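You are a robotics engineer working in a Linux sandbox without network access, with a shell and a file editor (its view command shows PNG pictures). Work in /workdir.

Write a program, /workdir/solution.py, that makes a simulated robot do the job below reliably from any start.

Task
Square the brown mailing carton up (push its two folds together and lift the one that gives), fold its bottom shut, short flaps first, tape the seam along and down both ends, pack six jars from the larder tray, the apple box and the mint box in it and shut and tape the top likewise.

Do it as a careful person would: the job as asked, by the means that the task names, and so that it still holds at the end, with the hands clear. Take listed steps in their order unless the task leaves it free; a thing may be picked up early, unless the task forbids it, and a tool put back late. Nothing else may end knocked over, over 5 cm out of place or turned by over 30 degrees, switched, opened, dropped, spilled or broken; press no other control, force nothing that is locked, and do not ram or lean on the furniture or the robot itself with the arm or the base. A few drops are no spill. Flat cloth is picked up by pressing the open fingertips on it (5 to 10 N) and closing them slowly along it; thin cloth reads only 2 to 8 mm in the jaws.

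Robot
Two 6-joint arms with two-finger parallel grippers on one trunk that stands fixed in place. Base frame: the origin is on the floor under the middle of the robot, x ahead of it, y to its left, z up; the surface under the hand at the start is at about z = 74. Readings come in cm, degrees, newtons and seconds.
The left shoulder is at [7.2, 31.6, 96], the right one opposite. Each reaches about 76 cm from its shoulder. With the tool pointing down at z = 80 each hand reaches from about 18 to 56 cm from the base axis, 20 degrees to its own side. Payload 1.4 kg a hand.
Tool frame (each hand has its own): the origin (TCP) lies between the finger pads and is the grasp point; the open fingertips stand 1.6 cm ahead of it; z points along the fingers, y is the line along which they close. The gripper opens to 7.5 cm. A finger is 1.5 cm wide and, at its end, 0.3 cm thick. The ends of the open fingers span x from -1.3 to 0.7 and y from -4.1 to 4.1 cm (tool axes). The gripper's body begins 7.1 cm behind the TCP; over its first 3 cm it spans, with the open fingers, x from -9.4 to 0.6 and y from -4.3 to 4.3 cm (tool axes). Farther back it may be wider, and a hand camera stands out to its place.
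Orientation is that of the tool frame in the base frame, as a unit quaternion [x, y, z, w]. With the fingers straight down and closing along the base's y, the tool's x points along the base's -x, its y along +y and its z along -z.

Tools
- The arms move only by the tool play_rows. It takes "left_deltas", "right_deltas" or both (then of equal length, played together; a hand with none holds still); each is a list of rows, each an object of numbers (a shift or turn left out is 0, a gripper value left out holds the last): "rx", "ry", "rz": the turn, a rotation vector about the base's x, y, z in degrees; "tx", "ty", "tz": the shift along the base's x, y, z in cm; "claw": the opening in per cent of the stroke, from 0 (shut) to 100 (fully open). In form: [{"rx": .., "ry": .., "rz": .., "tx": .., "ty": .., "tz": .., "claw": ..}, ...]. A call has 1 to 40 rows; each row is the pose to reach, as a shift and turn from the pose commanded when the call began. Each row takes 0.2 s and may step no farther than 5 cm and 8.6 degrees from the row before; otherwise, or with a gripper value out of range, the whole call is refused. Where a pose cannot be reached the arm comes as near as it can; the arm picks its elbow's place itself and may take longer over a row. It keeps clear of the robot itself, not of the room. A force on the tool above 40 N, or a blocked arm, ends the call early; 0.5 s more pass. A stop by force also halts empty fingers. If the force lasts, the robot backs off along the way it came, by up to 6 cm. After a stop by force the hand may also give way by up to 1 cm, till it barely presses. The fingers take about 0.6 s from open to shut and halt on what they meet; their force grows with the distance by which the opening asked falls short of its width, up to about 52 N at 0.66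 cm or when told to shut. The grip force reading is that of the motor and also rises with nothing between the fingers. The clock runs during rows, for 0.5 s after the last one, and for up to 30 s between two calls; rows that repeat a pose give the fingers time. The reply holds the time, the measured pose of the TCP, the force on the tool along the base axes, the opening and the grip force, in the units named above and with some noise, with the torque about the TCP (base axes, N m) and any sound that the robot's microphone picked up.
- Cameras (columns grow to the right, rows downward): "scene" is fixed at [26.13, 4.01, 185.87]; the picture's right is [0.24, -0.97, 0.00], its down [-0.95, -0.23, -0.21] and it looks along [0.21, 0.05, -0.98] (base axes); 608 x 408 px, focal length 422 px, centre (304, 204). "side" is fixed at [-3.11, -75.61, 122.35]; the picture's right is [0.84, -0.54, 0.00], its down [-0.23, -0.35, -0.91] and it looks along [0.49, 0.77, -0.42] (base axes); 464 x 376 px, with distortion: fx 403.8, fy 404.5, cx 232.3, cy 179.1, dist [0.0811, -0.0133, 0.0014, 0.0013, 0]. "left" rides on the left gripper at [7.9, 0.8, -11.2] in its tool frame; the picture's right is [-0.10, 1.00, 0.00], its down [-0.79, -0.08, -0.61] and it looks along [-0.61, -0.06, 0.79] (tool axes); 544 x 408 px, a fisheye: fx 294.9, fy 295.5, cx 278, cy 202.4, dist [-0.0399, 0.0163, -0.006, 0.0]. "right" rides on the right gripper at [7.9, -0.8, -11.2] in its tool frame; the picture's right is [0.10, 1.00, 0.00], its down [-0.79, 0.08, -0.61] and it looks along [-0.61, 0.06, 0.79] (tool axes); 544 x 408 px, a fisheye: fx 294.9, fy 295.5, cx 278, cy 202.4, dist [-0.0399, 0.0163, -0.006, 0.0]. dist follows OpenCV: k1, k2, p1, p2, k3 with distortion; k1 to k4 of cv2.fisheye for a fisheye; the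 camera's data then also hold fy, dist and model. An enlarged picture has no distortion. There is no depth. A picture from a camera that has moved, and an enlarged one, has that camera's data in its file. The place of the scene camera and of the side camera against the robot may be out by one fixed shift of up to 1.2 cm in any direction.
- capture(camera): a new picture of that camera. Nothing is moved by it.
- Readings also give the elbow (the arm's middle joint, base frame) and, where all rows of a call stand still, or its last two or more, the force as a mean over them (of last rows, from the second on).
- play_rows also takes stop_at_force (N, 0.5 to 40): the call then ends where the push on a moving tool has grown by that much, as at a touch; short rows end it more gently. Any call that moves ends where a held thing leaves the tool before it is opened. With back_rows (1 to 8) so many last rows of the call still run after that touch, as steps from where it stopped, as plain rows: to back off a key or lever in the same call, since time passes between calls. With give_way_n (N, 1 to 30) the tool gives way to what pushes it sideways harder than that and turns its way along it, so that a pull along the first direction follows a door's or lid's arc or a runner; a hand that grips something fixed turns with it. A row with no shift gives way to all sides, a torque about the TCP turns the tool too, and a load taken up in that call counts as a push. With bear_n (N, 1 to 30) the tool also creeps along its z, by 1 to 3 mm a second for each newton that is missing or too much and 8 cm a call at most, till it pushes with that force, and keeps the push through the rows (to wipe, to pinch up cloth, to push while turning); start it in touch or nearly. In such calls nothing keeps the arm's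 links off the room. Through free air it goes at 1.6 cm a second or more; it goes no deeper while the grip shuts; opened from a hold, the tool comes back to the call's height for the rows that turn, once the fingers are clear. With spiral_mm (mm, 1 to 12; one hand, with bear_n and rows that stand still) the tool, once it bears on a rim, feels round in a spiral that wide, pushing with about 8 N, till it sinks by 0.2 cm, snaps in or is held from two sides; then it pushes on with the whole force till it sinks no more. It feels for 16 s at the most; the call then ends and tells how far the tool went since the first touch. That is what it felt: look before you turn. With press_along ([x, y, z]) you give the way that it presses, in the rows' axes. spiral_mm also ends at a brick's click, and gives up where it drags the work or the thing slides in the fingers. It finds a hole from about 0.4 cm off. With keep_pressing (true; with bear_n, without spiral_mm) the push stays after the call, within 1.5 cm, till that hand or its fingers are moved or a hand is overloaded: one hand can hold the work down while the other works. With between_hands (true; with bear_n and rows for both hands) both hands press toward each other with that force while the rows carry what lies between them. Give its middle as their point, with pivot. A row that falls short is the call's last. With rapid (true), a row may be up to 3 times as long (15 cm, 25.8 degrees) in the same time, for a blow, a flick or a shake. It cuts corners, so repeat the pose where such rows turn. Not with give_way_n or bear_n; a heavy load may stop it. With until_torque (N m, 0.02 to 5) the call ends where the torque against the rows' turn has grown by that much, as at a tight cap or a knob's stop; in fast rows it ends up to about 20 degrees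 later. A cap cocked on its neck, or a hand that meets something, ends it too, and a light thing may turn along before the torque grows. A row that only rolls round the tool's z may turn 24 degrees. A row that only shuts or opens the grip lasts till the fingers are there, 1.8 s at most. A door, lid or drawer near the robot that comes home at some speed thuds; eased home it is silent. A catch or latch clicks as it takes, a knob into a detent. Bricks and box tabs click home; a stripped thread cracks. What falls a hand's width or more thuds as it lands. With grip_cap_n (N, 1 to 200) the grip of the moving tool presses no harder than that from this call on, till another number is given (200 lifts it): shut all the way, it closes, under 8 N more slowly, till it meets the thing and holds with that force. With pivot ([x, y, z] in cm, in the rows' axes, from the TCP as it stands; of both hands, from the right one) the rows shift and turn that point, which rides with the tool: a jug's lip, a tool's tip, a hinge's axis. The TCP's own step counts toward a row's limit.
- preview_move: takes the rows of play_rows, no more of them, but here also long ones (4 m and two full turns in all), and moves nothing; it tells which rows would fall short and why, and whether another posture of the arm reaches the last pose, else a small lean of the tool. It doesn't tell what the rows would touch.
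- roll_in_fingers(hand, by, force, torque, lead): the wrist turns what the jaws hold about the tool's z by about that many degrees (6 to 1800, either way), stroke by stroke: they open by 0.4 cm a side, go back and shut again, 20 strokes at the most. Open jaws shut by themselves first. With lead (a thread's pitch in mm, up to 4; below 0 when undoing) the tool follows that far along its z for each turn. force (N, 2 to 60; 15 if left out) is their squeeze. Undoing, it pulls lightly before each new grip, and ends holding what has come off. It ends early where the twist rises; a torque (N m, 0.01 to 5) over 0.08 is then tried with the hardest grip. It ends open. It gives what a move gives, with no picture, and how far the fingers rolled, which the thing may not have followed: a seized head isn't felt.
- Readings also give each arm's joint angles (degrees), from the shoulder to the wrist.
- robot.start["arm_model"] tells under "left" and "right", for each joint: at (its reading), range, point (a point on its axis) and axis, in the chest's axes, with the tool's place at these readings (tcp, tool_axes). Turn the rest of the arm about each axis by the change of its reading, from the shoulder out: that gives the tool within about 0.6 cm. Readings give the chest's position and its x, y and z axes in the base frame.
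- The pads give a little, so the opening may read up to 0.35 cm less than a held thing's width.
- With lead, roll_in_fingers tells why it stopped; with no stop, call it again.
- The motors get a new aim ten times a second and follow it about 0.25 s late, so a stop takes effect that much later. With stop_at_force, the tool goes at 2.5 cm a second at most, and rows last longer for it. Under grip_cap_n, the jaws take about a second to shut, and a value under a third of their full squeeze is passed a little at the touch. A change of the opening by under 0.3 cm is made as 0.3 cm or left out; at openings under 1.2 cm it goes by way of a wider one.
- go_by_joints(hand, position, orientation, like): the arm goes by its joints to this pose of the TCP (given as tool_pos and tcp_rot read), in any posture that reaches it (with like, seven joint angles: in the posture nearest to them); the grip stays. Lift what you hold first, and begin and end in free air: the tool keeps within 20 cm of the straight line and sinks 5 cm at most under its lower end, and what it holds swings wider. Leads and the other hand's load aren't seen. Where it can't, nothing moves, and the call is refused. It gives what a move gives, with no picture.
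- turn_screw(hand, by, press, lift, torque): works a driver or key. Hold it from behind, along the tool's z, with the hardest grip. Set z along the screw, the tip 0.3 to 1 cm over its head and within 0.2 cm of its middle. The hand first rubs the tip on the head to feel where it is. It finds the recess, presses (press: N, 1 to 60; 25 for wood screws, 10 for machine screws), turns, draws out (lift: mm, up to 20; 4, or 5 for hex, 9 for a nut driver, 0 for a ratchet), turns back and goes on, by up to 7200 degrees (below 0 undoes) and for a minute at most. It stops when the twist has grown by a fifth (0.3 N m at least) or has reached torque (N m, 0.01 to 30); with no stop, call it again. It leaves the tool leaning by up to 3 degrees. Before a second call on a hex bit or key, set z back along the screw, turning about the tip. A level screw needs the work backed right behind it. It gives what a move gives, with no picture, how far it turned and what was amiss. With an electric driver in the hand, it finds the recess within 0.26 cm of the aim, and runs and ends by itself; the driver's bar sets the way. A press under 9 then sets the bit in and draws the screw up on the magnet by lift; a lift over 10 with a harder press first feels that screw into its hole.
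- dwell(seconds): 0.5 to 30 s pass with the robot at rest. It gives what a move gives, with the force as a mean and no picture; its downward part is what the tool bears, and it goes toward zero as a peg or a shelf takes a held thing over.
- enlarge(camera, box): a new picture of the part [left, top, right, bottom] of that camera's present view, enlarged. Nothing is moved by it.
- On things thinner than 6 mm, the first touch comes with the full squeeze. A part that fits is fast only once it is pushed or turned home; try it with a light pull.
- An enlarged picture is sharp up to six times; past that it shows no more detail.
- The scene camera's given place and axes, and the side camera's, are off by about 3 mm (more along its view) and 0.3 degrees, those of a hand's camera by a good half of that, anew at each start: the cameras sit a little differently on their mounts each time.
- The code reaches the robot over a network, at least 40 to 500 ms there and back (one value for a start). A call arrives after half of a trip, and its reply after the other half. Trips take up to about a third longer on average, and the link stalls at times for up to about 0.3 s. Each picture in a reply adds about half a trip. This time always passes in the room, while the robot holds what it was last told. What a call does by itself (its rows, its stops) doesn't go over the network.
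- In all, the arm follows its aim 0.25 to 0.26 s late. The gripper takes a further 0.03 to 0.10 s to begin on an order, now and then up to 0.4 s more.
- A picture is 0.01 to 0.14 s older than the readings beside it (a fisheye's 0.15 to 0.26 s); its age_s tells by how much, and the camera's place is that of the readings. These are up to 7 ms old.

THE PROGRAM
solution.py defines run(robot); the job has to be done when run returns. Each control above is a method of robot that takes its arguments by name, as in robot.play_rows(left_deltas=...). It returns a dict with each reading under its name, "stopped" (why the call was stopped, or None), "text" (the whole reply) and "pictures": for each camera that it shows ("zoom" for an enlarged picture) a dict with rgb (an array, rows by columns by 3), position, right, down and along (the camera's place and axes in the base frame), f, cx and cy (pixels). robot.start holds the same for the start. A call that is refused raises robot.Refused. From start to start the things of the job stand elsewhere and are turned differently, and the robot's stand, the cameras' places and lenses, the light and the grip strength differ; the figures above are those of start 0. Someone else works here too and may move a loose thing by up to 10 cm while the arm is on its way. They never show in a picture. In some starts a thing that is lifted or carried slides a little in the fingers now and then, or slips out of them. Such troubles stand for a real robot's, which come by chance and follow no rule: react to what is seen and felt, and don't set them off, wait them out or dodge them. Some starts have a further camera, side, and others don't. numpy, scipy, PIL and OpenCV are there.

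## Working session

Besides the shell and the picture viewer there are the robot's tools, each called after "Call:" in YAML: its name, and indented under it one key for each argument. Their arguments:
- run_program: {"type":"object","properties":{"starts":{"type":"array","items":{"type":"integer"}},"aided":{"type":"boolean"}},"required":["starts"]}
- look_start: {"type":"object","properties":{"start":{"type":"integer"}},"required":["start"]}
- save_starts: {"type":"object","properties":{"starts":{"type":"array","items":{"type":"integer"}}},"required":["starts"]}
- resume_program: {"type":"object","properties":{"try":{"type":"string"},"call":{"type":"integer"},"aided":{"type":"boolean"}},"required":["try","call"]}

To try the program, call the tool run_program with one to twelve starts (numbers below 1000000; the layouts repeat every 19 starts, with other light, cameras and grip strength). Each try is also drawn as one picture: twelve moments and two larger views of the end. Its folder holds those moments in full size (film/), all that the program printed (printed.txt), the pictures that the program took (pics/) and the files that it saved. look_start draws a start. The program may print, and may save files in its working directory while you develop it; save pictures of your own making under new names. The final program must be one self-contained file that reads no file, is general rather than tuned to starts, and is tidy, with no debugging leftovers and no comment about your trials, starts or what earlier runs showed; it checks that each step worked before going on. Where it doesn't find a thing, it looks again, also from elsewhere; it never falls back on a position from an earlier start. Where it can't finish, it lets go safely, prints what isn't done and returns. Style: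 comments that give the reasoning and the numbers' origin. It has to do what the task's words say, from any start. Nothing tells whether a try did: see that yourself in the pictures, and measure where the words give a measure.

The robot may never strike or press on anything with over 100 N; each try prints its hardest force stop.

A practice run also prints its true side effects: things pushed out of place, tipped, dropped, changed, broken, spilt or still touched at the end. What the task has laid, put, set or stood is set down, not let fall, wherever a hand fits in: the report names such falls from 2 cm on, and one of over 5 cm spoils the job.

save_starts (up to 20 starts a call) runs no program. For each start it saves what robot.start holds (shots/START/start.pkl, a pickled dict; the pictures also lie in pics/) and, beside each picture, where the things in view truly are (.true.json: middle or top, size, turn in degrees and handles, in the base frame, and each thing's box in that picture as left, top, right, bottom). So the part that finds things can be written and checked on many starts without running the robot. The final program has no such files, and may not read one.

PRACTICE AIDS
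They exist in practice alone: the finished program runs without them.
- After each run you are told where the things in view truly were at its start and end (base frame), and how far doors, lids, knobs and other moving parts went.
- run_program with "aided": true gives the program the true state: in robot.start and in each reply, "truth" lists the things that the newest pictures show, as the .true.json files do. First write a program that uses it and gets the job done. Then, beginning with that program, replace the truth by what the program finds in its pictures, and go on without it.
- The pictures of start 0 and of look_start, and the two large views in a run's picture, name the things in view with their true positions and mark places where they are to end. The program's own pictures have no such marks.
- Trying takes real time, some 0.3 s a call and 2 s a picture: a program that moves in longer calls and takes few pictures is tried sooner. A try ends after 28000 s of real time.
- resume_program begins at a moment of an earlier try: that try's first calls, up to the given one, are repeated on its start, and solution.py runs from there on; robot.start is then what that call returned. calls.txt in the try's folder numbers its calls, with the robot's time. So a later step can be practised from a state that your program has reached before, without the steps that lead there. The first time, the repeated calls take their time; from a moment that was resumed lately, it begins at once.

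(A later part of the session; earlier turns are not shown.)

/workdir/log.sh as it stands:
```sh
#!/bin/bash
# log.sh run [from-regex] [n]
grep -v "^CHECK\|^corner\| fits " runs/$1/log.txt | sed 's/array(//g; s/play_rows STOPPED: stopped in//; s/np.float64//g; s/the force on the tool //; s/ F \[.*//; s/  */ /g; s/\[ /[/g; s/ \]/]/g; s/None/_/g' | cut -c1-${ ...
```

```bash
cd /workdir && ./log.sh 064_start43 "===== 5" 110 170
```

```text
===== 5 fold the bottom shut call 107 t 188
[109] 193s C S at (41.0 -5.9 128) moved [-0.1 -0.1 0.] 0 s 9/0.07 A [0, 0, 0, 0] sk 0 | err [0.2 -0.2] -2 A [_, 0, 0, 0] sk -0 bad 0.0
[113] 203s C S at (40.5 -5.8 129) moved [0.4 0.3 0.] 0 s 21/0.16 A [0, 60, 0, 0] sk 0 | err [-0.1 -0.4] -1 A [0, 60, 0, 0] sk -0 bad 0.1
[115] 211s C S at (40.4 -5.8 129) moved [0.1 0. 0.] -0 s 17/0.17 A [0, 60, 0, 0] sk 0 | err [-0.1 -0.3] -1 A [0, 60, 0, 0] sk -0 bad 0.0
[119] 221s C S at (41.3 -7.0 130) moved [-1.5 0. 0.] 1 s 25/0.20 A [60, 60, 0, 0] sk 0 | err [-0.2 -0.3] -1 A [58, 60, 0, 0] sk -2 bad 0.0
[121] 224s C S at (41.3 -7.0 129) moved [0. 0. 0.] -0 s 28/0.20 A [60, 60, 0, 0] sk 0 | err [-0.2 -0.3] -1 A [58, 60, 0, 0] sk -2 bad 0.0
[125] 232s C S at (41.3 -6.7 127) moved [0.2 -0.2 0.] -2 s 15/0.18 A [95, 95, 0, 0] sk 0 | err [-0. -0.1] -2 A [100, 93, 0, 0] sk -2 bad 0.1
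 [128] row 5 (left hand): the held thing left the tool; the commanded pose is now the 
 [129] row 4 (left hand): the held thing left the tool; the commanded pose is now the 
 [129] | the right forearm leant on something, up to 4 N
[131] 241s C S at (40.9 -6.4 130) moved [0.4 0.1 0.] 3 s 19/0.18 A [95, 95, 48, 0] sk 0 | err [-0.3 0.1] -1 A [102, 96, 52, 0] sk -2 bad 0.0
[134] 249s C S at (41.0 -6.3 134) moved [0.1 -0.2 0.] 4 s 22/0.19 A [90, 90, 90, 0] sk 0 | err [-0.1 -0.1] 0 A [90, 90, 90, -1] sk -1 bad 0.0
[136] 252s level first 0.06
[140] 257s C S at (41.4 -6.3 132) moved [-0.3 -0.3 0.] -2 s 7/0.09 A [90, 90, 90, 0] sk 0 | err [0. -0.4] -1 A [90, 90, 90, -1] sk -1 bad 0.0
[144] 263s C S at (42.2 -5.0 134) moved [0.4 -1.5 0.] 2 s 13/0.18 A [90, 90, 90, 40] sk 0 | err [-0.1 -0.] 1 A [90, 90, 90, 38] sk -1 bad 0.2
[147] 270s level second -0.82
===== 6 tape the bottom call 148 t 271
[150] 277s search tape gun fisheye moved [-0. -0.9] up [0. 0. 1.] | true [33.5 -41.6 76.9] yaw 70 tilt 0 err [-0.2 -0.6 0.]
[156] 289s C S at (42.0 -5.9 133) moved [-0.4 0.8 0.] -1 s 28/0.25 A [90, 90, 90, 90] sk 0 | err [0.1 -0.5] -0 A [90, _, 90, 90] sk -1 bad 0.1
[157] 289s hub [0.22 -0.04 0.03] 0.43
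[158] 291s roller (-13.55, -5) [0.01 -0.15 -0.03]
[159] 293s roller (-12.55, -4.4) [-0.72 -0.11 -0.05]
 [160] | heard: rip
[160] 295s roller (-13.55, -5) [0.1 0.02 -0.34]
[161] 296s roller (-12.55, -4.4) [-0.9 -0.52 -0.07]
[162] 298s roller (-13.55, -5) [0.09 -0.04 -0.28]
[163] 300s roller (-12.55, -4.4) [-1.15 -0.53 -0.09]
[164] 301s roller (-13.55, -5) [0.16 0.09 -0.19]
[164] 301s strip False 1.6
[165] 303s roller (-16.0, -5) [0.31 0.04 -0.32]
 [169] | heard: snap
[169] 313s roller (-6, 8) [-0.08 0.06 -0.61]
[176] 330s C S at (41.2 -6.1 133) moved [0.3 0.7 0.] -0 s 37/0.21 A [90, 90, 55, 55] sk 0 | err [-0.1 -0.3] -1 A [_, 88, _, 52] sk -1 bad 0.0
[176] 330s MISHAP the tape does not hold the flaps from end to end
[178] 336s C S at (41.2 -6.2 133) moved [-0. 0. 0.] 0 s 37/0.21 A [90, 90, 55, 55] sk 0 | err [-0.1 -0.3] -0 A [_, 88, _, 52] sk -1 bad 0.0
[180] 340s C S at (41.2 -6.1 133) moved [0. -0. 0.] -0 s 31/0.25 A [90, 90, 55, 55] sk 0 | err [-0.1 -0.3] -1 A [88, 88, 52, 52] sk -1 bad 0.0
[182] 344s level second -0.76
[184] 348s search tape gun fisheye moved [0.7 1.2] up [0. 0. 1.] | true [34.2 -39.5 76.9] yaw 69 tilt 0 err [-0.2 -0.6 0.]
[186] 349s search tape gun fisheye moved [0. 0.2] up [0. 0. 1.] | true [34.2 -39.5 76.9] yaw 69 tilt 0 err [-0.2 -0.4 0.]
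[192] 361s C S at (41.5 -6.4 133) moved [-0.3 0. 0.] -0 s 30/0.26 A [90, 90, 90, 90] sk 0 | err [0.1 -0.5] -1 A [90, _, 90, 90] sk -1 bad 0.1
[193] 361s hub [0.34 -0.04 0.12] 0.43
[194] 364s roller (-13.55, -5) [0.11 -0.05 -0.13]
[195] 366s roller (-12.55, -4.4) [-0.89 -0.39 -0.01]
 [196] | heard: rip
[196] 367s roller (-13.55, -5) [0.12 0.08 -0.17]
[197] 369s roller (-12.55, -4.4) [-0.95 -0.47 -0.23]
[198] 371s roller (-13.55, -5) [0.05 -0.02 -0.25]
[199] 372s roller (-12.55, -4.4) [-1.2 -0.31 -0.02]
[200] 374s roller (-13.55, -5) [0.22 0.18 -0.15]
[200] 374s strip False 1.6
[201] 376s roller (-16.0, -5) [0.33 0.16 -0.19]
 [205] | heard: snap
[205] 385s roller (-6, 8) [-0.04 0.01 -0.39]
[212] 403s C S at (41.2 -6.0 132) moved [0.5 -0.1 0.] -0 s 36/0.21 A [90, 90, 55, 55] sk 0 | err [-0.1 -0.3] -1 A [_, 88, _, 52] sk -1 bad 0.0
[212] 403s MISHAP the tape does not hold the flaps from end to end
[214] 408s C S at (41.2 -6.0 133) moved [-0. -0. 0.] 0 s 37/0.21 A [90, 90, 55, 55] sk 0 | err [-0.1 -0.3] -0 A [_, 88, _, 52] sk -1 bad 0.0
[216] 412s C S at (41.3 -6.0 132) moved [-0. -0. 0.] -0 s 31/0.25 A [90, 90, 55, 55] sk 0 | err [-0. -0.3] -1 A [88, 88, 52, 52] sk -1 bad 0.0
[218] 417s level second -0.79
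[220] 420s search tape gun fisheye moved [-0.2 0.] up [0. 0. 1.] | true [33.3 -40.7 76.9] yaw 69 tilt 0 err [-0.2 -0.6 0.]
[226] 433s C S at (41.5 -6.2 132) moved [-0.3 0. 0.] 0 s 29/0.26 A [90, 90, 90, 90] sk 0 | err [0.2 -0.5] -1 A [90, _, 90, 90] sk -1 bad 0.0
[227] 433s hub [0.45 -0.04 0.] 0.43
[228] 435s roller (-13.55, -5) [-0.1 -0.05 -0.09]
[229] 437s roller (-12.55, -4.4) [-0.64 -0.19 0.03]
 [230] | heard: rip
[230] 439s roller (-13.55, -5) [-0.11 0.06 -0.08]
[231] 440s roller (-12.55, -4.4) [-0.99 -0.32 -0.13]
[232] 442s roller (-13.55, -5) [0.24 0.03 -0.28]
[233] 444s roller (-12.55, -4.4) [-1.25 -0.44 -0.38]
[234] 445s roller (-13.55, -5) [-0.03 0.02 -0.18]
[234] 445s strip False 1.6
[235] 447s roller (-16.0, -5) [0.25 0.21 -0.21]
 [239] | heard: snap
[239] 457s roller (-6, 8) [-0.2 0.15 -0.46]
[246] 474s C S at (41.3 -5.9 132) moved [0.4 -0. 0.] -0 s 37/0.22 A [90, 90, 55, 55] sk 0 | err [-0.1 -0.3] -0 A [_, 88, _, 52] sk -1 bad 0.0
[246] 474s MISHAP the tape does not hold the flaps from end to end
[248] 479s C S at (41.3 -5.9 132) moved [-0. -0. 0.] -0 s 38/0.22 A [90, 90, 55, 55] sk 0 | err [-0.1 -0.3] -0 A [_, 88, _, 52] sk -1 bad 0.0
[250] 483s C S at (41.3 -5.8 132) moved [0. -0. 0.] -0 s 31/0.25 A [90, 90, 55, 55] sk 0 | err [-0. -0.3] -1 A [88, 88, 52, 52] sk -1 bad 0.0
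[252] 488s level second -0.66
[254] 492s search tape gun fisheye moved [-0.2 0.] up [0. 0. 1.] | true [33.4 -40.7 76.9] yaw 69 tilt 0 err [-0.3 -0.6 0.]
[260] 504s C S at (41.5 -6.1 132) moved [-0.3 0. 0.] 0 s 29/0.26 A [90, 90, 90, 90] sk 0 | err [0.1 -0.5] -1 A [90, _, 90, 90] sk -1 bad 0.1
[261] 504s hub [0.38 -0.04 0.16] 0.43
[262] 506s roller (-13.55, -5) [-0.11 -0.12 0.03]
[263] 508s roller (-12.55, -4.4) [-0.67 -0.42 -0.04]
 [264] | heard: rip
[264] 510s roller (-13.55, -5) [0.23 -0.04 -0.29]
[265] 511s roller (-12.55, -4.4) [-0.82 -0.43 -0.01]
[266] 513s roller (-13.55, -5) [0.04 -0.04 -0.11]
[267] 515s roller (-12.55, -4.4) [-1.21 -0.5 0.05]
[268] 516s roller (-13.55, -5) [0.13 -0.05 -0.2]
[268] 516s strip False 1.6
[269] 518s roller (-16.0, -5) [0.18 0.17 -0.24]
 [273] | heard: snap
[273] 528s roller (-6, 8) [-0.02 0.16 -0.53]
[280] 546s C S at (41.1 -5.7 131) moved [0.5 0. 0.] -0 s 36/0.21 A [90, 90, 55, 55] sk 0 | err [-0.1 -0.3] -0 A [_, 88, _, 52] sk -0 bad 0.0
[280] 546s MISHAP the tape does not hold the flaps from end to end
[282] 552s C S at (41.1 -5.7 131) moved [0. -0. 0.] -0 s 35/0.20 A [90, 90, 55, 55] sk 0 | err [-0.1 -0.3] -0 A [_, 88, _, 52] sk -0 bad 0.0
[284] 556s C S at (41.1 -5.7 131) moved [-0. -0.1 0.] -0 s 30/0.24 A [90, 90, 55, 55] sk 0 | err [-0.1 -0.3] -1 A [88, 88, 52, 52] sk -0 bad 0.0
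[286] 561s level second -0.69
[288] 565s search tape gun fisheye moved [-0.2 0.1] up [0. 0. 1.] | true [33.3 -40.6 76.9] yaw 69 tilt 0 err [-0.2 -0.6 0.]
[294] 577s C S at (41.3 -5.9 131) moved [-0.3 0. 0.] 0 s 29/0.27 A [90, 90, 90, 90] sk 0 | err [0.1 -0.5] -1 A [90, _, 90, 90] sk -0 bad 0.0
[295] 577s hub [1.13 0. -0.22] 0.38
[303] 595s search tape gun fisheye moved [0.4 0.7] up [0. 0. 1.] | true [33.9 -40. 76.9] yaw 70 tilt 0 err [-0.2 -0.6 0.]
[309] 608s C S at (41.3 -5.9 131) moved [0. 0. 0.] 0 s 28/0.26 A [90, 90, 90, 90] sk 0 | err [0.1 -0.5] -0 A [90, _, 90, 90] sk -0 bad 0.0
[310] 608s hub [0.45 -0.07 0.11] 0.43
[311] 610s roller (-13.55, -5) [0.05 -0.02 -0.24]
[312] 612s roller (-12.55, -4.4) [-0.7 -0.16 -0.05]
 [313] | heard: rip
[313] 614s roller (-13.55, -5) [0.09 0.03 -0.32]
[314] 615s roller (-12.55, -4.4) [-1.04 -0.16 -0.15]
[315] 617s roller (-13.55, -5) [0.05 0.18 -0.25]
```

```bash
cd /workdir && cat src/g_strip.py; ./log.sh 064_start43 "===== 5" 200 170 | tail -n +111 | head -50; ls runs/064_start43 | head -20; grep -n "GUN_START\|ROUND_CORNER\|def gun_at" -A3 src/e_world.py | head -60
```

```text
# -------------------------------------------------------------------- taping

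GUN_START = (-19, -2, -15)


class Strip:
    """One strip of tape: up the far end, along the seam and down the near end, where tilting the gun back cuts it.

    The tape takes from 3 N on, and is heard coming off the roll. A push would make the roller jump at the corners,
    so it is lifted round them.
    """
    END = HALF_LONG + CARD / 2 + ROLLER_RADIUS

    def __init__(self, rig, carton):
        self.rig, self.frame, self.height = rig, carton.pose, carton.height
        self.stop, self.fix, self.harder = (*GUN_START, 0, 0), np.zeros(3), 1.0
        rig.right.contact, rig.right.held, rig.heard = TAPE_GRIP.inv()(ROLLER), placed(TAPE_GRIP.inv(), Gun.balls), ""

    def miss(self):
        """From the roller to where it should be."""
        arm = self.rig.right
        return vec(self.stop[0], 0, self.stop[1] + self.height + 0.25) - self.frame.inv()(arm.at(arm.contact))

    def go(self, *stops, step=0.8):
        """Each stop: the roller's x and height over the lid, the gun's pitch, and the push along x and z. Tells what was heard."""
        rows, before = [], len(self.rig.heard)
        for goal in stops:
            change = np.abs(np.subtract(goal, self.stop))
            n = math.ceil(max(math.hypot(*change[:2]) / step, change[2] / 4, change[3:].max() / 2, 0.1))
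            for x, z, pitch, along, up in np.linspace(self.stop, goal, n + 1)[1:]:
                gun = self.frame @ gun_at(self.height, x, z, pitch).shifted(self.fix)
                rows.append((gun @ TAPE_GRIP, 0, self.harder * self.frame.R @ vec(along, 0, up)))
            self.stop = goal
        self.rig.play(dict(right=rows + rows[-1:]))
        Bench.note(self, "roller", self.stop[:2], self.miss())
        return self.rig.heard[before:]

    def settle(self, keep):
        """Friction leaves the roller, 18 cm from the fingers, up to a centimetre off: aim that much further."""
        for _ in range(3):
            if np.abs(self.miss()).max() < 0.45:
                break
            self.fix += 0.8 * self.miss()
            self.go(self.stop)
        self.fix *= keep

    def lay(self, *stops):
        """Rolls on under pressure; where no tape comes off, goes over it again harder. Tells whether the strip goes on."""
        back = self.stop
        for _ in range(3):
            heard = self.go(*stops)
            if "snap" in self.rig.heard or np.abs(self.miss()).max() > 2:
                break
            if "rip" in heard:
                return True
            self.harder += 0.2
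            self.go(back)
        return False

    def begin(self):
        end = self.END
        self.go((-end - 1, -5, -10, 0, 0), step=1.5)
        self.settle(EY)
        if not self.lay((-end, -5, -10, 6.5, 0), (-end, -4.4, -9, 6.5, 0.7)):
            return False
        self.go((-end, -0.9, -3, 6.5, 0.7))
        self.go((-12.7, -0.7, -3, 0.5, 0), (-12.7, 1, -1, 0.5, 0), (-11.8, 1.7, 0, 0, 0), (-10.2, 1.7, 0, 0, 0))
        self.settle(EX + EY)
        self.go((-10.2, 1.2, 0, 0, -8))
        self.fix[0] = 0
        return self.lay((-3, 1.2, 5, 0.5, -8))

    def end(self):
        end = self.END
        if not (self.lay((4, 1.2, 12, 0.5, -8)) and self.lay((8, 1.2, 25, 0.5, -8), (10.1, 1.2, 36, 0.3, -7.5))):
            return False
        # On the lid the roller reads 0.35 cm low; any more or less is an error of height that holds for the corner too.
        self.frame = self.frame.shifted(np.clip(0.35 - self.miss()[2], -0.7, 0.7) * EZ)
        self.go(*[(*stop, 0, 0) for stop in ROUND_CORNER])
        self.settle(EY + EZ)
        self.harder = 1.0
        self.go((end, -1.3, 50, -6, 0))
        self.fix[2] = 0
        if not self.lay((end, -3.4, 52, -6, -0.5)):
            return False
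        # The blade meets the tape at a pitch of 35 to 45 degrees.
        return any("snap" in self.go((end, -5.1, pitch, -5.5, 0)) for pitch in (53, 44, 36, 28))

    def let_up(self):
        """Takes the roller off the carton, wherever the strip has ended."""
        x, z, pitch = self.stop[:3]
        if z < 0:
            self.go((math.copysign(13.2, x), z, pitch, 0, 0), (math.copysign(16, x), z, min(pitch, 30), 0, 0))
        else:
            self.go((x, z + 0.5, pitch, 0, 0), (x, z + 6, min(pitch, 30), 0, 0))

    def leave(self):
        self.go((self.stop[0], 6, self.stop[2], 0, 0), (-6, 8, 0, 0, 0), step=2)
[316] 619s roller (-12.55, -4.4) [-1.28 -0.29 -0.25]
[317] 620s roller (-13.55, -5) [0.18 0.28 -0.21]
[317] 620s strip False 1.6
[318] 622s roller (-16.0, -5) [0.07 -0.01 -0.27]
 [322] | heard: snap
[322] 632s roller (-6, 8) [-0.2 0.22 -0.33]
[329] 649s C S at (41.1 -5.7 131) moved [0.3 0. 0.] -0 s 36/0.21 A [90, 90, 55, 55] sk 0 | err [-0. -0.3] -1 A [_, 88, _, 52] sk -1 bad 0.1
[329] 649s MISHAP the tape does not hold the flaps from end to end
FAILED 6 tape the bottom the tape does not hold the flaps from end to end
[331] T : C [34.3, -9.7, 86.4] yaw -49 tilt 90; frontB=52; frontT=1; red tape gun [32.4, -39.9, 76.9] yaw 69 tilt 0; rightB=88; rightW=89
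[333] 655s C S at (41.1 -5.6 131) moved [0.1 -0. 0.] 0 s 37/0.21 A [90, 90, 55, 55] sk 0 | err [-0.1 -0.3] -0 A [_, 88, _, 52] sk -1 bad 0.1
[333] 655s shift tape gun 7 False 1.24 ('right', [35. , -39. , 76.9]), [0., 0., 1.]))
[335] 660s search tape gun fisheye moved [-0.1 0.6] up [0. 0. 1.] | true [33.4 -40.6 76.9] yaw 69 tilt 0 err [-0.2 -0.1 0.]
 [341] | right hand out of reach, approached as far as the arm can: row 9 (row 9: the arm would meet the robot's body; short by 0.5 cm and 0.0 degrees)
 [342] | right hand out of reach, approached as far as the arm can: row 1 (row 1: the arm would meet the robot's body; short by 1.1 cm and 2.0 degrees)
[345] 681s shift tape gun 4 True 0.64 ('right', [62.8, -19.7, 76.9]), [0., 0., 1.]))
[347] 683s search tape gun fisheye moved [1. -0.1] up [0. 0. 1.] | true [33.2 -38.6 76.9] yaw -5 tilt 0 err [1.1 -0.5 0.]
[349] 684s search tape gun fisheye moved [0. -0.] up [0. 0. 1.] | true [33.2 -38.6 76.9] yaw -5 tilt 0 err [1.1 -0.5 0.]
 [354] row 5 (right hand): the held thing left the tool; the commanded pose is now the
 [354] | heard: thud
[354] 693s MISHAP a thing slipped out of the right hand
[361] 700s C S at (41.1 -5.7 131) moved [-0. 0. 0.] -0 s 37/0.22 A [90, 90, 55, 55] sk 0 | err [-0.1 -0.3] -0 A [_, 88, _, 52] sk -1 bad 0.1
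[370] 705s search tape gun F scene NONE | true [31.4 -23.7 80.7] yaw -5 tilt 149
[370] 705s MISHAP cannot find the tape gun
calls.txt
ck_0.pkl
ck_1.pkl
ck_2.pkl
ck_3.pkl
ck_4.pkl
ck_5.pkl
film
film.png
find045.pkl
find045.png
find150.pkl
find150.png
find184.pkl
find184.png
find186.pkl
find186.png
find220.pkl
find220.png
find254.pkl
271:ROUND_CORNER = ((10.3, 1.5, 38), (12.2, 1.5, 44), (13.1, 0.6, 48), (13.1, -1.3, 50))
272-
273-
274:def gun_at(height, x, z, pitch, y=0.0):
275-    """The gun in the carton's frame, by its roller's place over the lid; at no pitch it hangs straight down."""
276-    R = rot(EY, pitch) @ np.column_stack([-EZ, -EX, EY])
277-    return tip_at(vec(x, y, height + 0.25 + z), R, ROLLER)
```

```bash
cd /workdir && ./log.sh 064_start41 "===== 6" 32 150; ./log.sh 064_start58 "===== 6" 70 170
```

```text
===== 6 tape the bottom call 146 t 311
[148] 317s search tape gun fisheye moved [0. -0.3] up [0. 0. 1.] | true [32.3 -45.3 76.9] yaw 49 tilt 0 err [0. -0.1 0.]
[154] 331s C S at (40.3 -8.3 131) moved [-0.2 0.7 0.] -0 s 29/0.27 A [90, 90, 90, 90] sk 0 | err [-0.1 -0.3] -0 A [90, _, 90, 90] sk -2 bad 0.1
[155] 331s hub [0.34 0. -0.78] 0.44
[163] 352s search tape gun fisheye moved [0.5 0.1] up [0. 0. 1.] | true [32.8 -44.8 76.9] yaw 50 tilt 0 err [0. -0.2 0.]
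[169] 366s C S at (40.5 -8.6 131) moved [-0.3 0. 0.] -1 s 30/0.27 A [90, 90, 90, 90] sk 0 | err [0.1 -0.5] -1 A [90, _, 90, 90] sk -2 bad 0.1
[170] 366s hub [0.26 0.04 -0.04] 0.45
[171] 370s roller (-13.55, -5) [0.22 0.03 0.08]
 [172] | heard: rip
[172] 372s roller (-12.55, -4.4) [-0.55 -0.36 0.04]
 [173] | heard: rip
[173] 374s roller (-12.55, -0.9) [-0.75 -0.01 -0.08]
[174] 377s roller (-10.2, 1.7) [0.07 0.16 -0.42]
 [175] | heard: rip
[175] 379s roller (-10.2, 1.2) [0.25 0.36 -0.5]
 [176] | heard: rip
[176] 382s roller (-3, 1.2) [1.02 0.36 -0.54]
 [181] | heard: rip, rip
[181] 392s roller (4, 1.2) [0.51 0.31 -0.54]
 [182] | heard: rip
[182] 394s roller (10.1, 1.2) [0.75 0.15 -0.26]
[183] 398s roller (13.1, -1.3) [-0.51 0.25 -0.19]
[184] 399s roller (13.1, -1.3) [-0.37 0.24 0.08]
 [185] | heard: rip
[185] 401s roller (12.55, -1.3) [-0.03 -0.23 0.11]
 [186] | heard: rip
[186] 403s roller (12.55, -3.4) [-0.08 -0.25 0.21]
 [187] | heard: rip
[187] 404s roller (12.55, -5.1) [-0.08 -0.26 0.05]
 [188] | heard: snap
[188] 406s roller (12.55, -5.1) [0.02 -0.19 0.07]
[188] 406s strip True 1.0
===== 6 tape the bottom call 148 t 332
[151] 343s search tape gun fisheye moved [-0. -0.6] up [0. 0. 1.] | true [35.3 -47.7 76.9] yaw 29 tilt 0 err [-0.2 -0.2 0.]
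[157] 358s C S at (41.9 -6.1 138) moved [0.2 0.5 0.] 1 s 40/0.29 A [90, 90, 90, 90] sk 0 | err [-0.1 -0.] -0 A [90, _, 90, 90] sk -2 bad 0.1
[158] 358s hub [0.11 0. 0.] 0.49
[159] 362s roller (-13.55, -5) [-0.03 0.01 -0.29]
 [160] | heard: rip
[160] 364s roller (-12.55, -4.4) [-0.39 -0.13 -0.05]
 [161] | heard: rip
[161] 366s roller (-12.55, -0.9) [-0.75 -0.21 0.11]
[162] 369s roller (-10.2, 1.7) [0. 0.11 -0.36]
 [163] | heard: rip
[163] 371s roller (-10.2, 1.2) [-0.34 -0.12 -0.03]
 [164] | heard: rip
[164] 374s roller (-3, 1.2) [0.24 -0.03 -0.01]
 [169] | heard: rip, rip
[169] 384s roller (4, 1.2) [0.26 0.05 -0.01]
 [170] | heard: rip, rip
[170] 387s roller (10.1, 1.2) [0.22 -0.21 0.09]
[171] 391s roller (13.1, -1.3) [-0.18 0.18 -0.06]
 [172] | heard: rip
[172] 392s roller (12.55, -1.3) [0.64 -0.39 -0.16]
 [173] | heard: rip
[173] 394s roller (12.55, -3.4) [0.6 -0.52 0.08]
 [174] | heard: rip
[174] 396s roller (12.55, -5.1) [0.61 -0.47 -0.06]
[175] 398s roller (12.55, -5.1) [0.71 -0.27 -0.05]
 [176] | heard: snap
[176] 399s roller (12.55, -5.1) [0.42 -0.07 -0.2]
[176] 399s strip True 1.0
[177] 402s roller (16.0, -5.1) [-0.04 0.28 -0.1]
[181] 414s roller (-6, 8) [0.18 0.02 -0.31]
[189] 437s C ST at (42.5 -6.6 144) moved [-0.8 -0.1 0.] 6 s 43/0.32 A [90, 90, 90, 90] sk 0 | err [-0.2 0.1] -0 A [_, 90, _, 90] sk -3 bad 0.0
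===== 7 turn the carton over call 190 t 441
 [192] LIMIT right room -41.7 at row 32/34 [52.85 -22.56 91.79] [-3. 72. 21. 108. 39. -54.]
[193] 454s C ST at (42.5 -6.6 144) moved [0. 0. 0.] -0 s 42/0.31 A [90, 90, 90, 90] sk 0 | err [-0.2 0.] 0 A [90, 90, _, _] sk -3 bad 0.0
 [194] LIMIT right room -29.9 at row 0/3 [52.37 -21.14 89.84] [-2. 74. 21. 105. 38. -52.]
 [195] LIMIT right room -10.7 at row 0/3 [51. -18.01 85.93] [1. 77. 21. 97. 37. -46.]
 [196] LIMIT right room -6.9 at row 3/5 [50.18 -17.43 85.93] [3. 70. 36. 95. 35. -44.]
 [197] LIMIT right room -21.7 at row 6/7 [50.18 -17.43 92.63] [3. 70. 22. 110. 35. -44.]
 [198] LIMIT right room -11.4 at row 0/13 [49.6 -17.57 92.63] [2. 62. 36. 99. 34. -40.]
[205] 480s C ST at (43.6 -9.5 151) moved [-3.8 -4.5 1.7] 36 s 43/0.33 A [90, 90, 90, 90] sk 0 | err [-0.1 0.1] 0 A [90, 90, _, 90] sk -3 bad 0.0
[206] 480s C ST at (43.6 -9.5 152) moved [-0. -0. 0.] 0 s 44/0.34 A [90, 90, 90, 90] sk 0 | err [-0.1 0.1] 0 A [90, 90, _, 90] sk -3 bad 0.0
[206] 480s MISHAP the carton does not turn over
[207] 480s C ST at (43.6 -9.5 152) moved [-0. 0. 0.] 0 s 44/0.34 A [90, 90, 90, 90] sk 0 | err [-0.1 0.1] 0 A [90, 90, _, 90] sk -3 bad 0.0
 [209] LIMIT right room -91.7 at row 11/13 [55.84 -24.04 91.79] [-4. 74. 21. 115. 43. -64.]
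[210] 496s C ST at (43.6 -9.5 152) moved [-0. -0. 0.] -0 s 44/0.34 A [90, 90, 90, 90] sk 0 | err [-0.1 0.] 0 A [90, 90, _, 90] sk -3 bad 0.1
 [211] LIMIT right room -79.4 at row 0/3 [55.19 -22.69 89.84] [-2. 75. 21. 112. 42. -62.]
 [212] LIMIT right room -52.4 at row 0/3 [53.46 -19.75 85.93] [1. 79. 21. 105. 40. -58.]
 [213] LIMIT right room -43.1 at row 0/5 [52.58 -19.27 85.93] [1. 79. 22. 107. 40. -57.]
 [214] LIMIT right room -56.2 at row 6/7 [52.58 -19.27 92.63] [2. 72. 22. 118. 39. -56.]
 [215] LIMIT right room -42.4 at row 0/16 [51.94 -19.24 92.63] [1. 71. 22. 116. 38. -53.]
[222] 524s C ST at (44.3 -13.6 155) moved [-7.9 -4.5 2.7] 40 s 42/0.33 A [90, 90, 90, 90] sk 0 | err [-0.1 0.] 0 A [90, 90, _, 90] sk -3 bad 0.0
[223] 524s C ST at (44.3 -13.6 155) moved [0. 0. 0.] 0 s 43/0.34 A [90, 90, 90, 90] sk 0 | err [-0.1 0.] 0 A [90, 90, _, 90] sk -3 bad 0.0
[223] 524s MISHAP the carton does not turn over
[224] 524s C ST at (44.3 -13.6 155) moved [0. 0. 0.] -0 s 43/0.33 A [90, 90, 90, 90] sk 0 | err [-0.2 0.] 0 A [90, 90, _, 90] sk -3 bad 0.0
 [226] LIMIT right room -121.0 at row 11/13 [57.48 -27.34 91.79] [-6. 75. 21. 119. 46. -71.]
[227] 540s C ST at (44.3 -13.6 155) moved [-0. -0. 0.] 0 s 43/0.34 A [90, 90, 90, 90] sk 0 | err [-0.2 0.] 0 A [90, 90, _, 90] sk -3 bad 0.0
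 [228] LIMIT right room -108.1 at row 0/3 [56.75 -26.03 89.84] [-5. 76. 21. 116. 45. -70.]
 [229] LIMIT right room -79.5 at row 0/3 [54.84 -23.21 85.93] [-2. 79. 21. 111. 44. -67.]
 [230] LIMIT right room -70.0 at row 0/5 [53.93 -22.79 85.93] [-2. 79. 22. 113. 43. -66.]
 [231] LIMIT right room -81.9 at row 6/7 [53.93 -22.79 92.63] [-2. 73. 22. 124. 43. -65.]
 [232] LIMIT right room -68.3 at row 0/17 [53.24 -22.51 92.63] [-2. 72. 22. 122. 41. -62.]
[239] 567s C ST at (43.5 -17.0 152) moved [-10.6 -4.5 4.9] 37 s 41/0.32 A [90, 90, 90, 90] sk 0 | err [-0.1 0.] 0 A [90, 90, _, 90] sk -3 bad 0.0
[240] 567s C ST at (43.5 -17.0 152) moved [-0. 0. 0.] -0 s 42/0.33 A [90, 90, 90, 90] sk 0 | err [-0.1 0.] 0 A [90, 90, _, 90] sk -3 bad 0.0
[240] 567s MISHAP the carton does not turn over
[241] 567s C ST at (43.5 -17.0 152) moved [-0. 0. 0.] 0 s 42/0.33 A [90, 90, 90, 90] sk 0 | err [-0.1 -0.] 0 A [90, 90, _, 90] sk -3 bad 0.0
 [243] LIMIT right room -107.8 at row 11/13 [55.87 -31.54 91.79] [-11. 75. 21. 120. 47. -73.]
[244] 582s C ST at (43.5 -17.0 152) moved [0. -0. 0.] -0 s 43/0.34 A [90, 90, 90, 90] sk 0 | err [-0.1 0.] 0 A [90, 90, _, 90] sk -2 bad 0.0
 [245] LIMIT right room -94.5 at row 0/3 [55.22 -30.19 89.84] [-10. 76. 21. 118. 46. -72.]
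 [246] LIMIT right room -65.2 at row 0/3 [53.46 -27.26 85.93] [-7. 79. 21. 112. 45. -69.]
```

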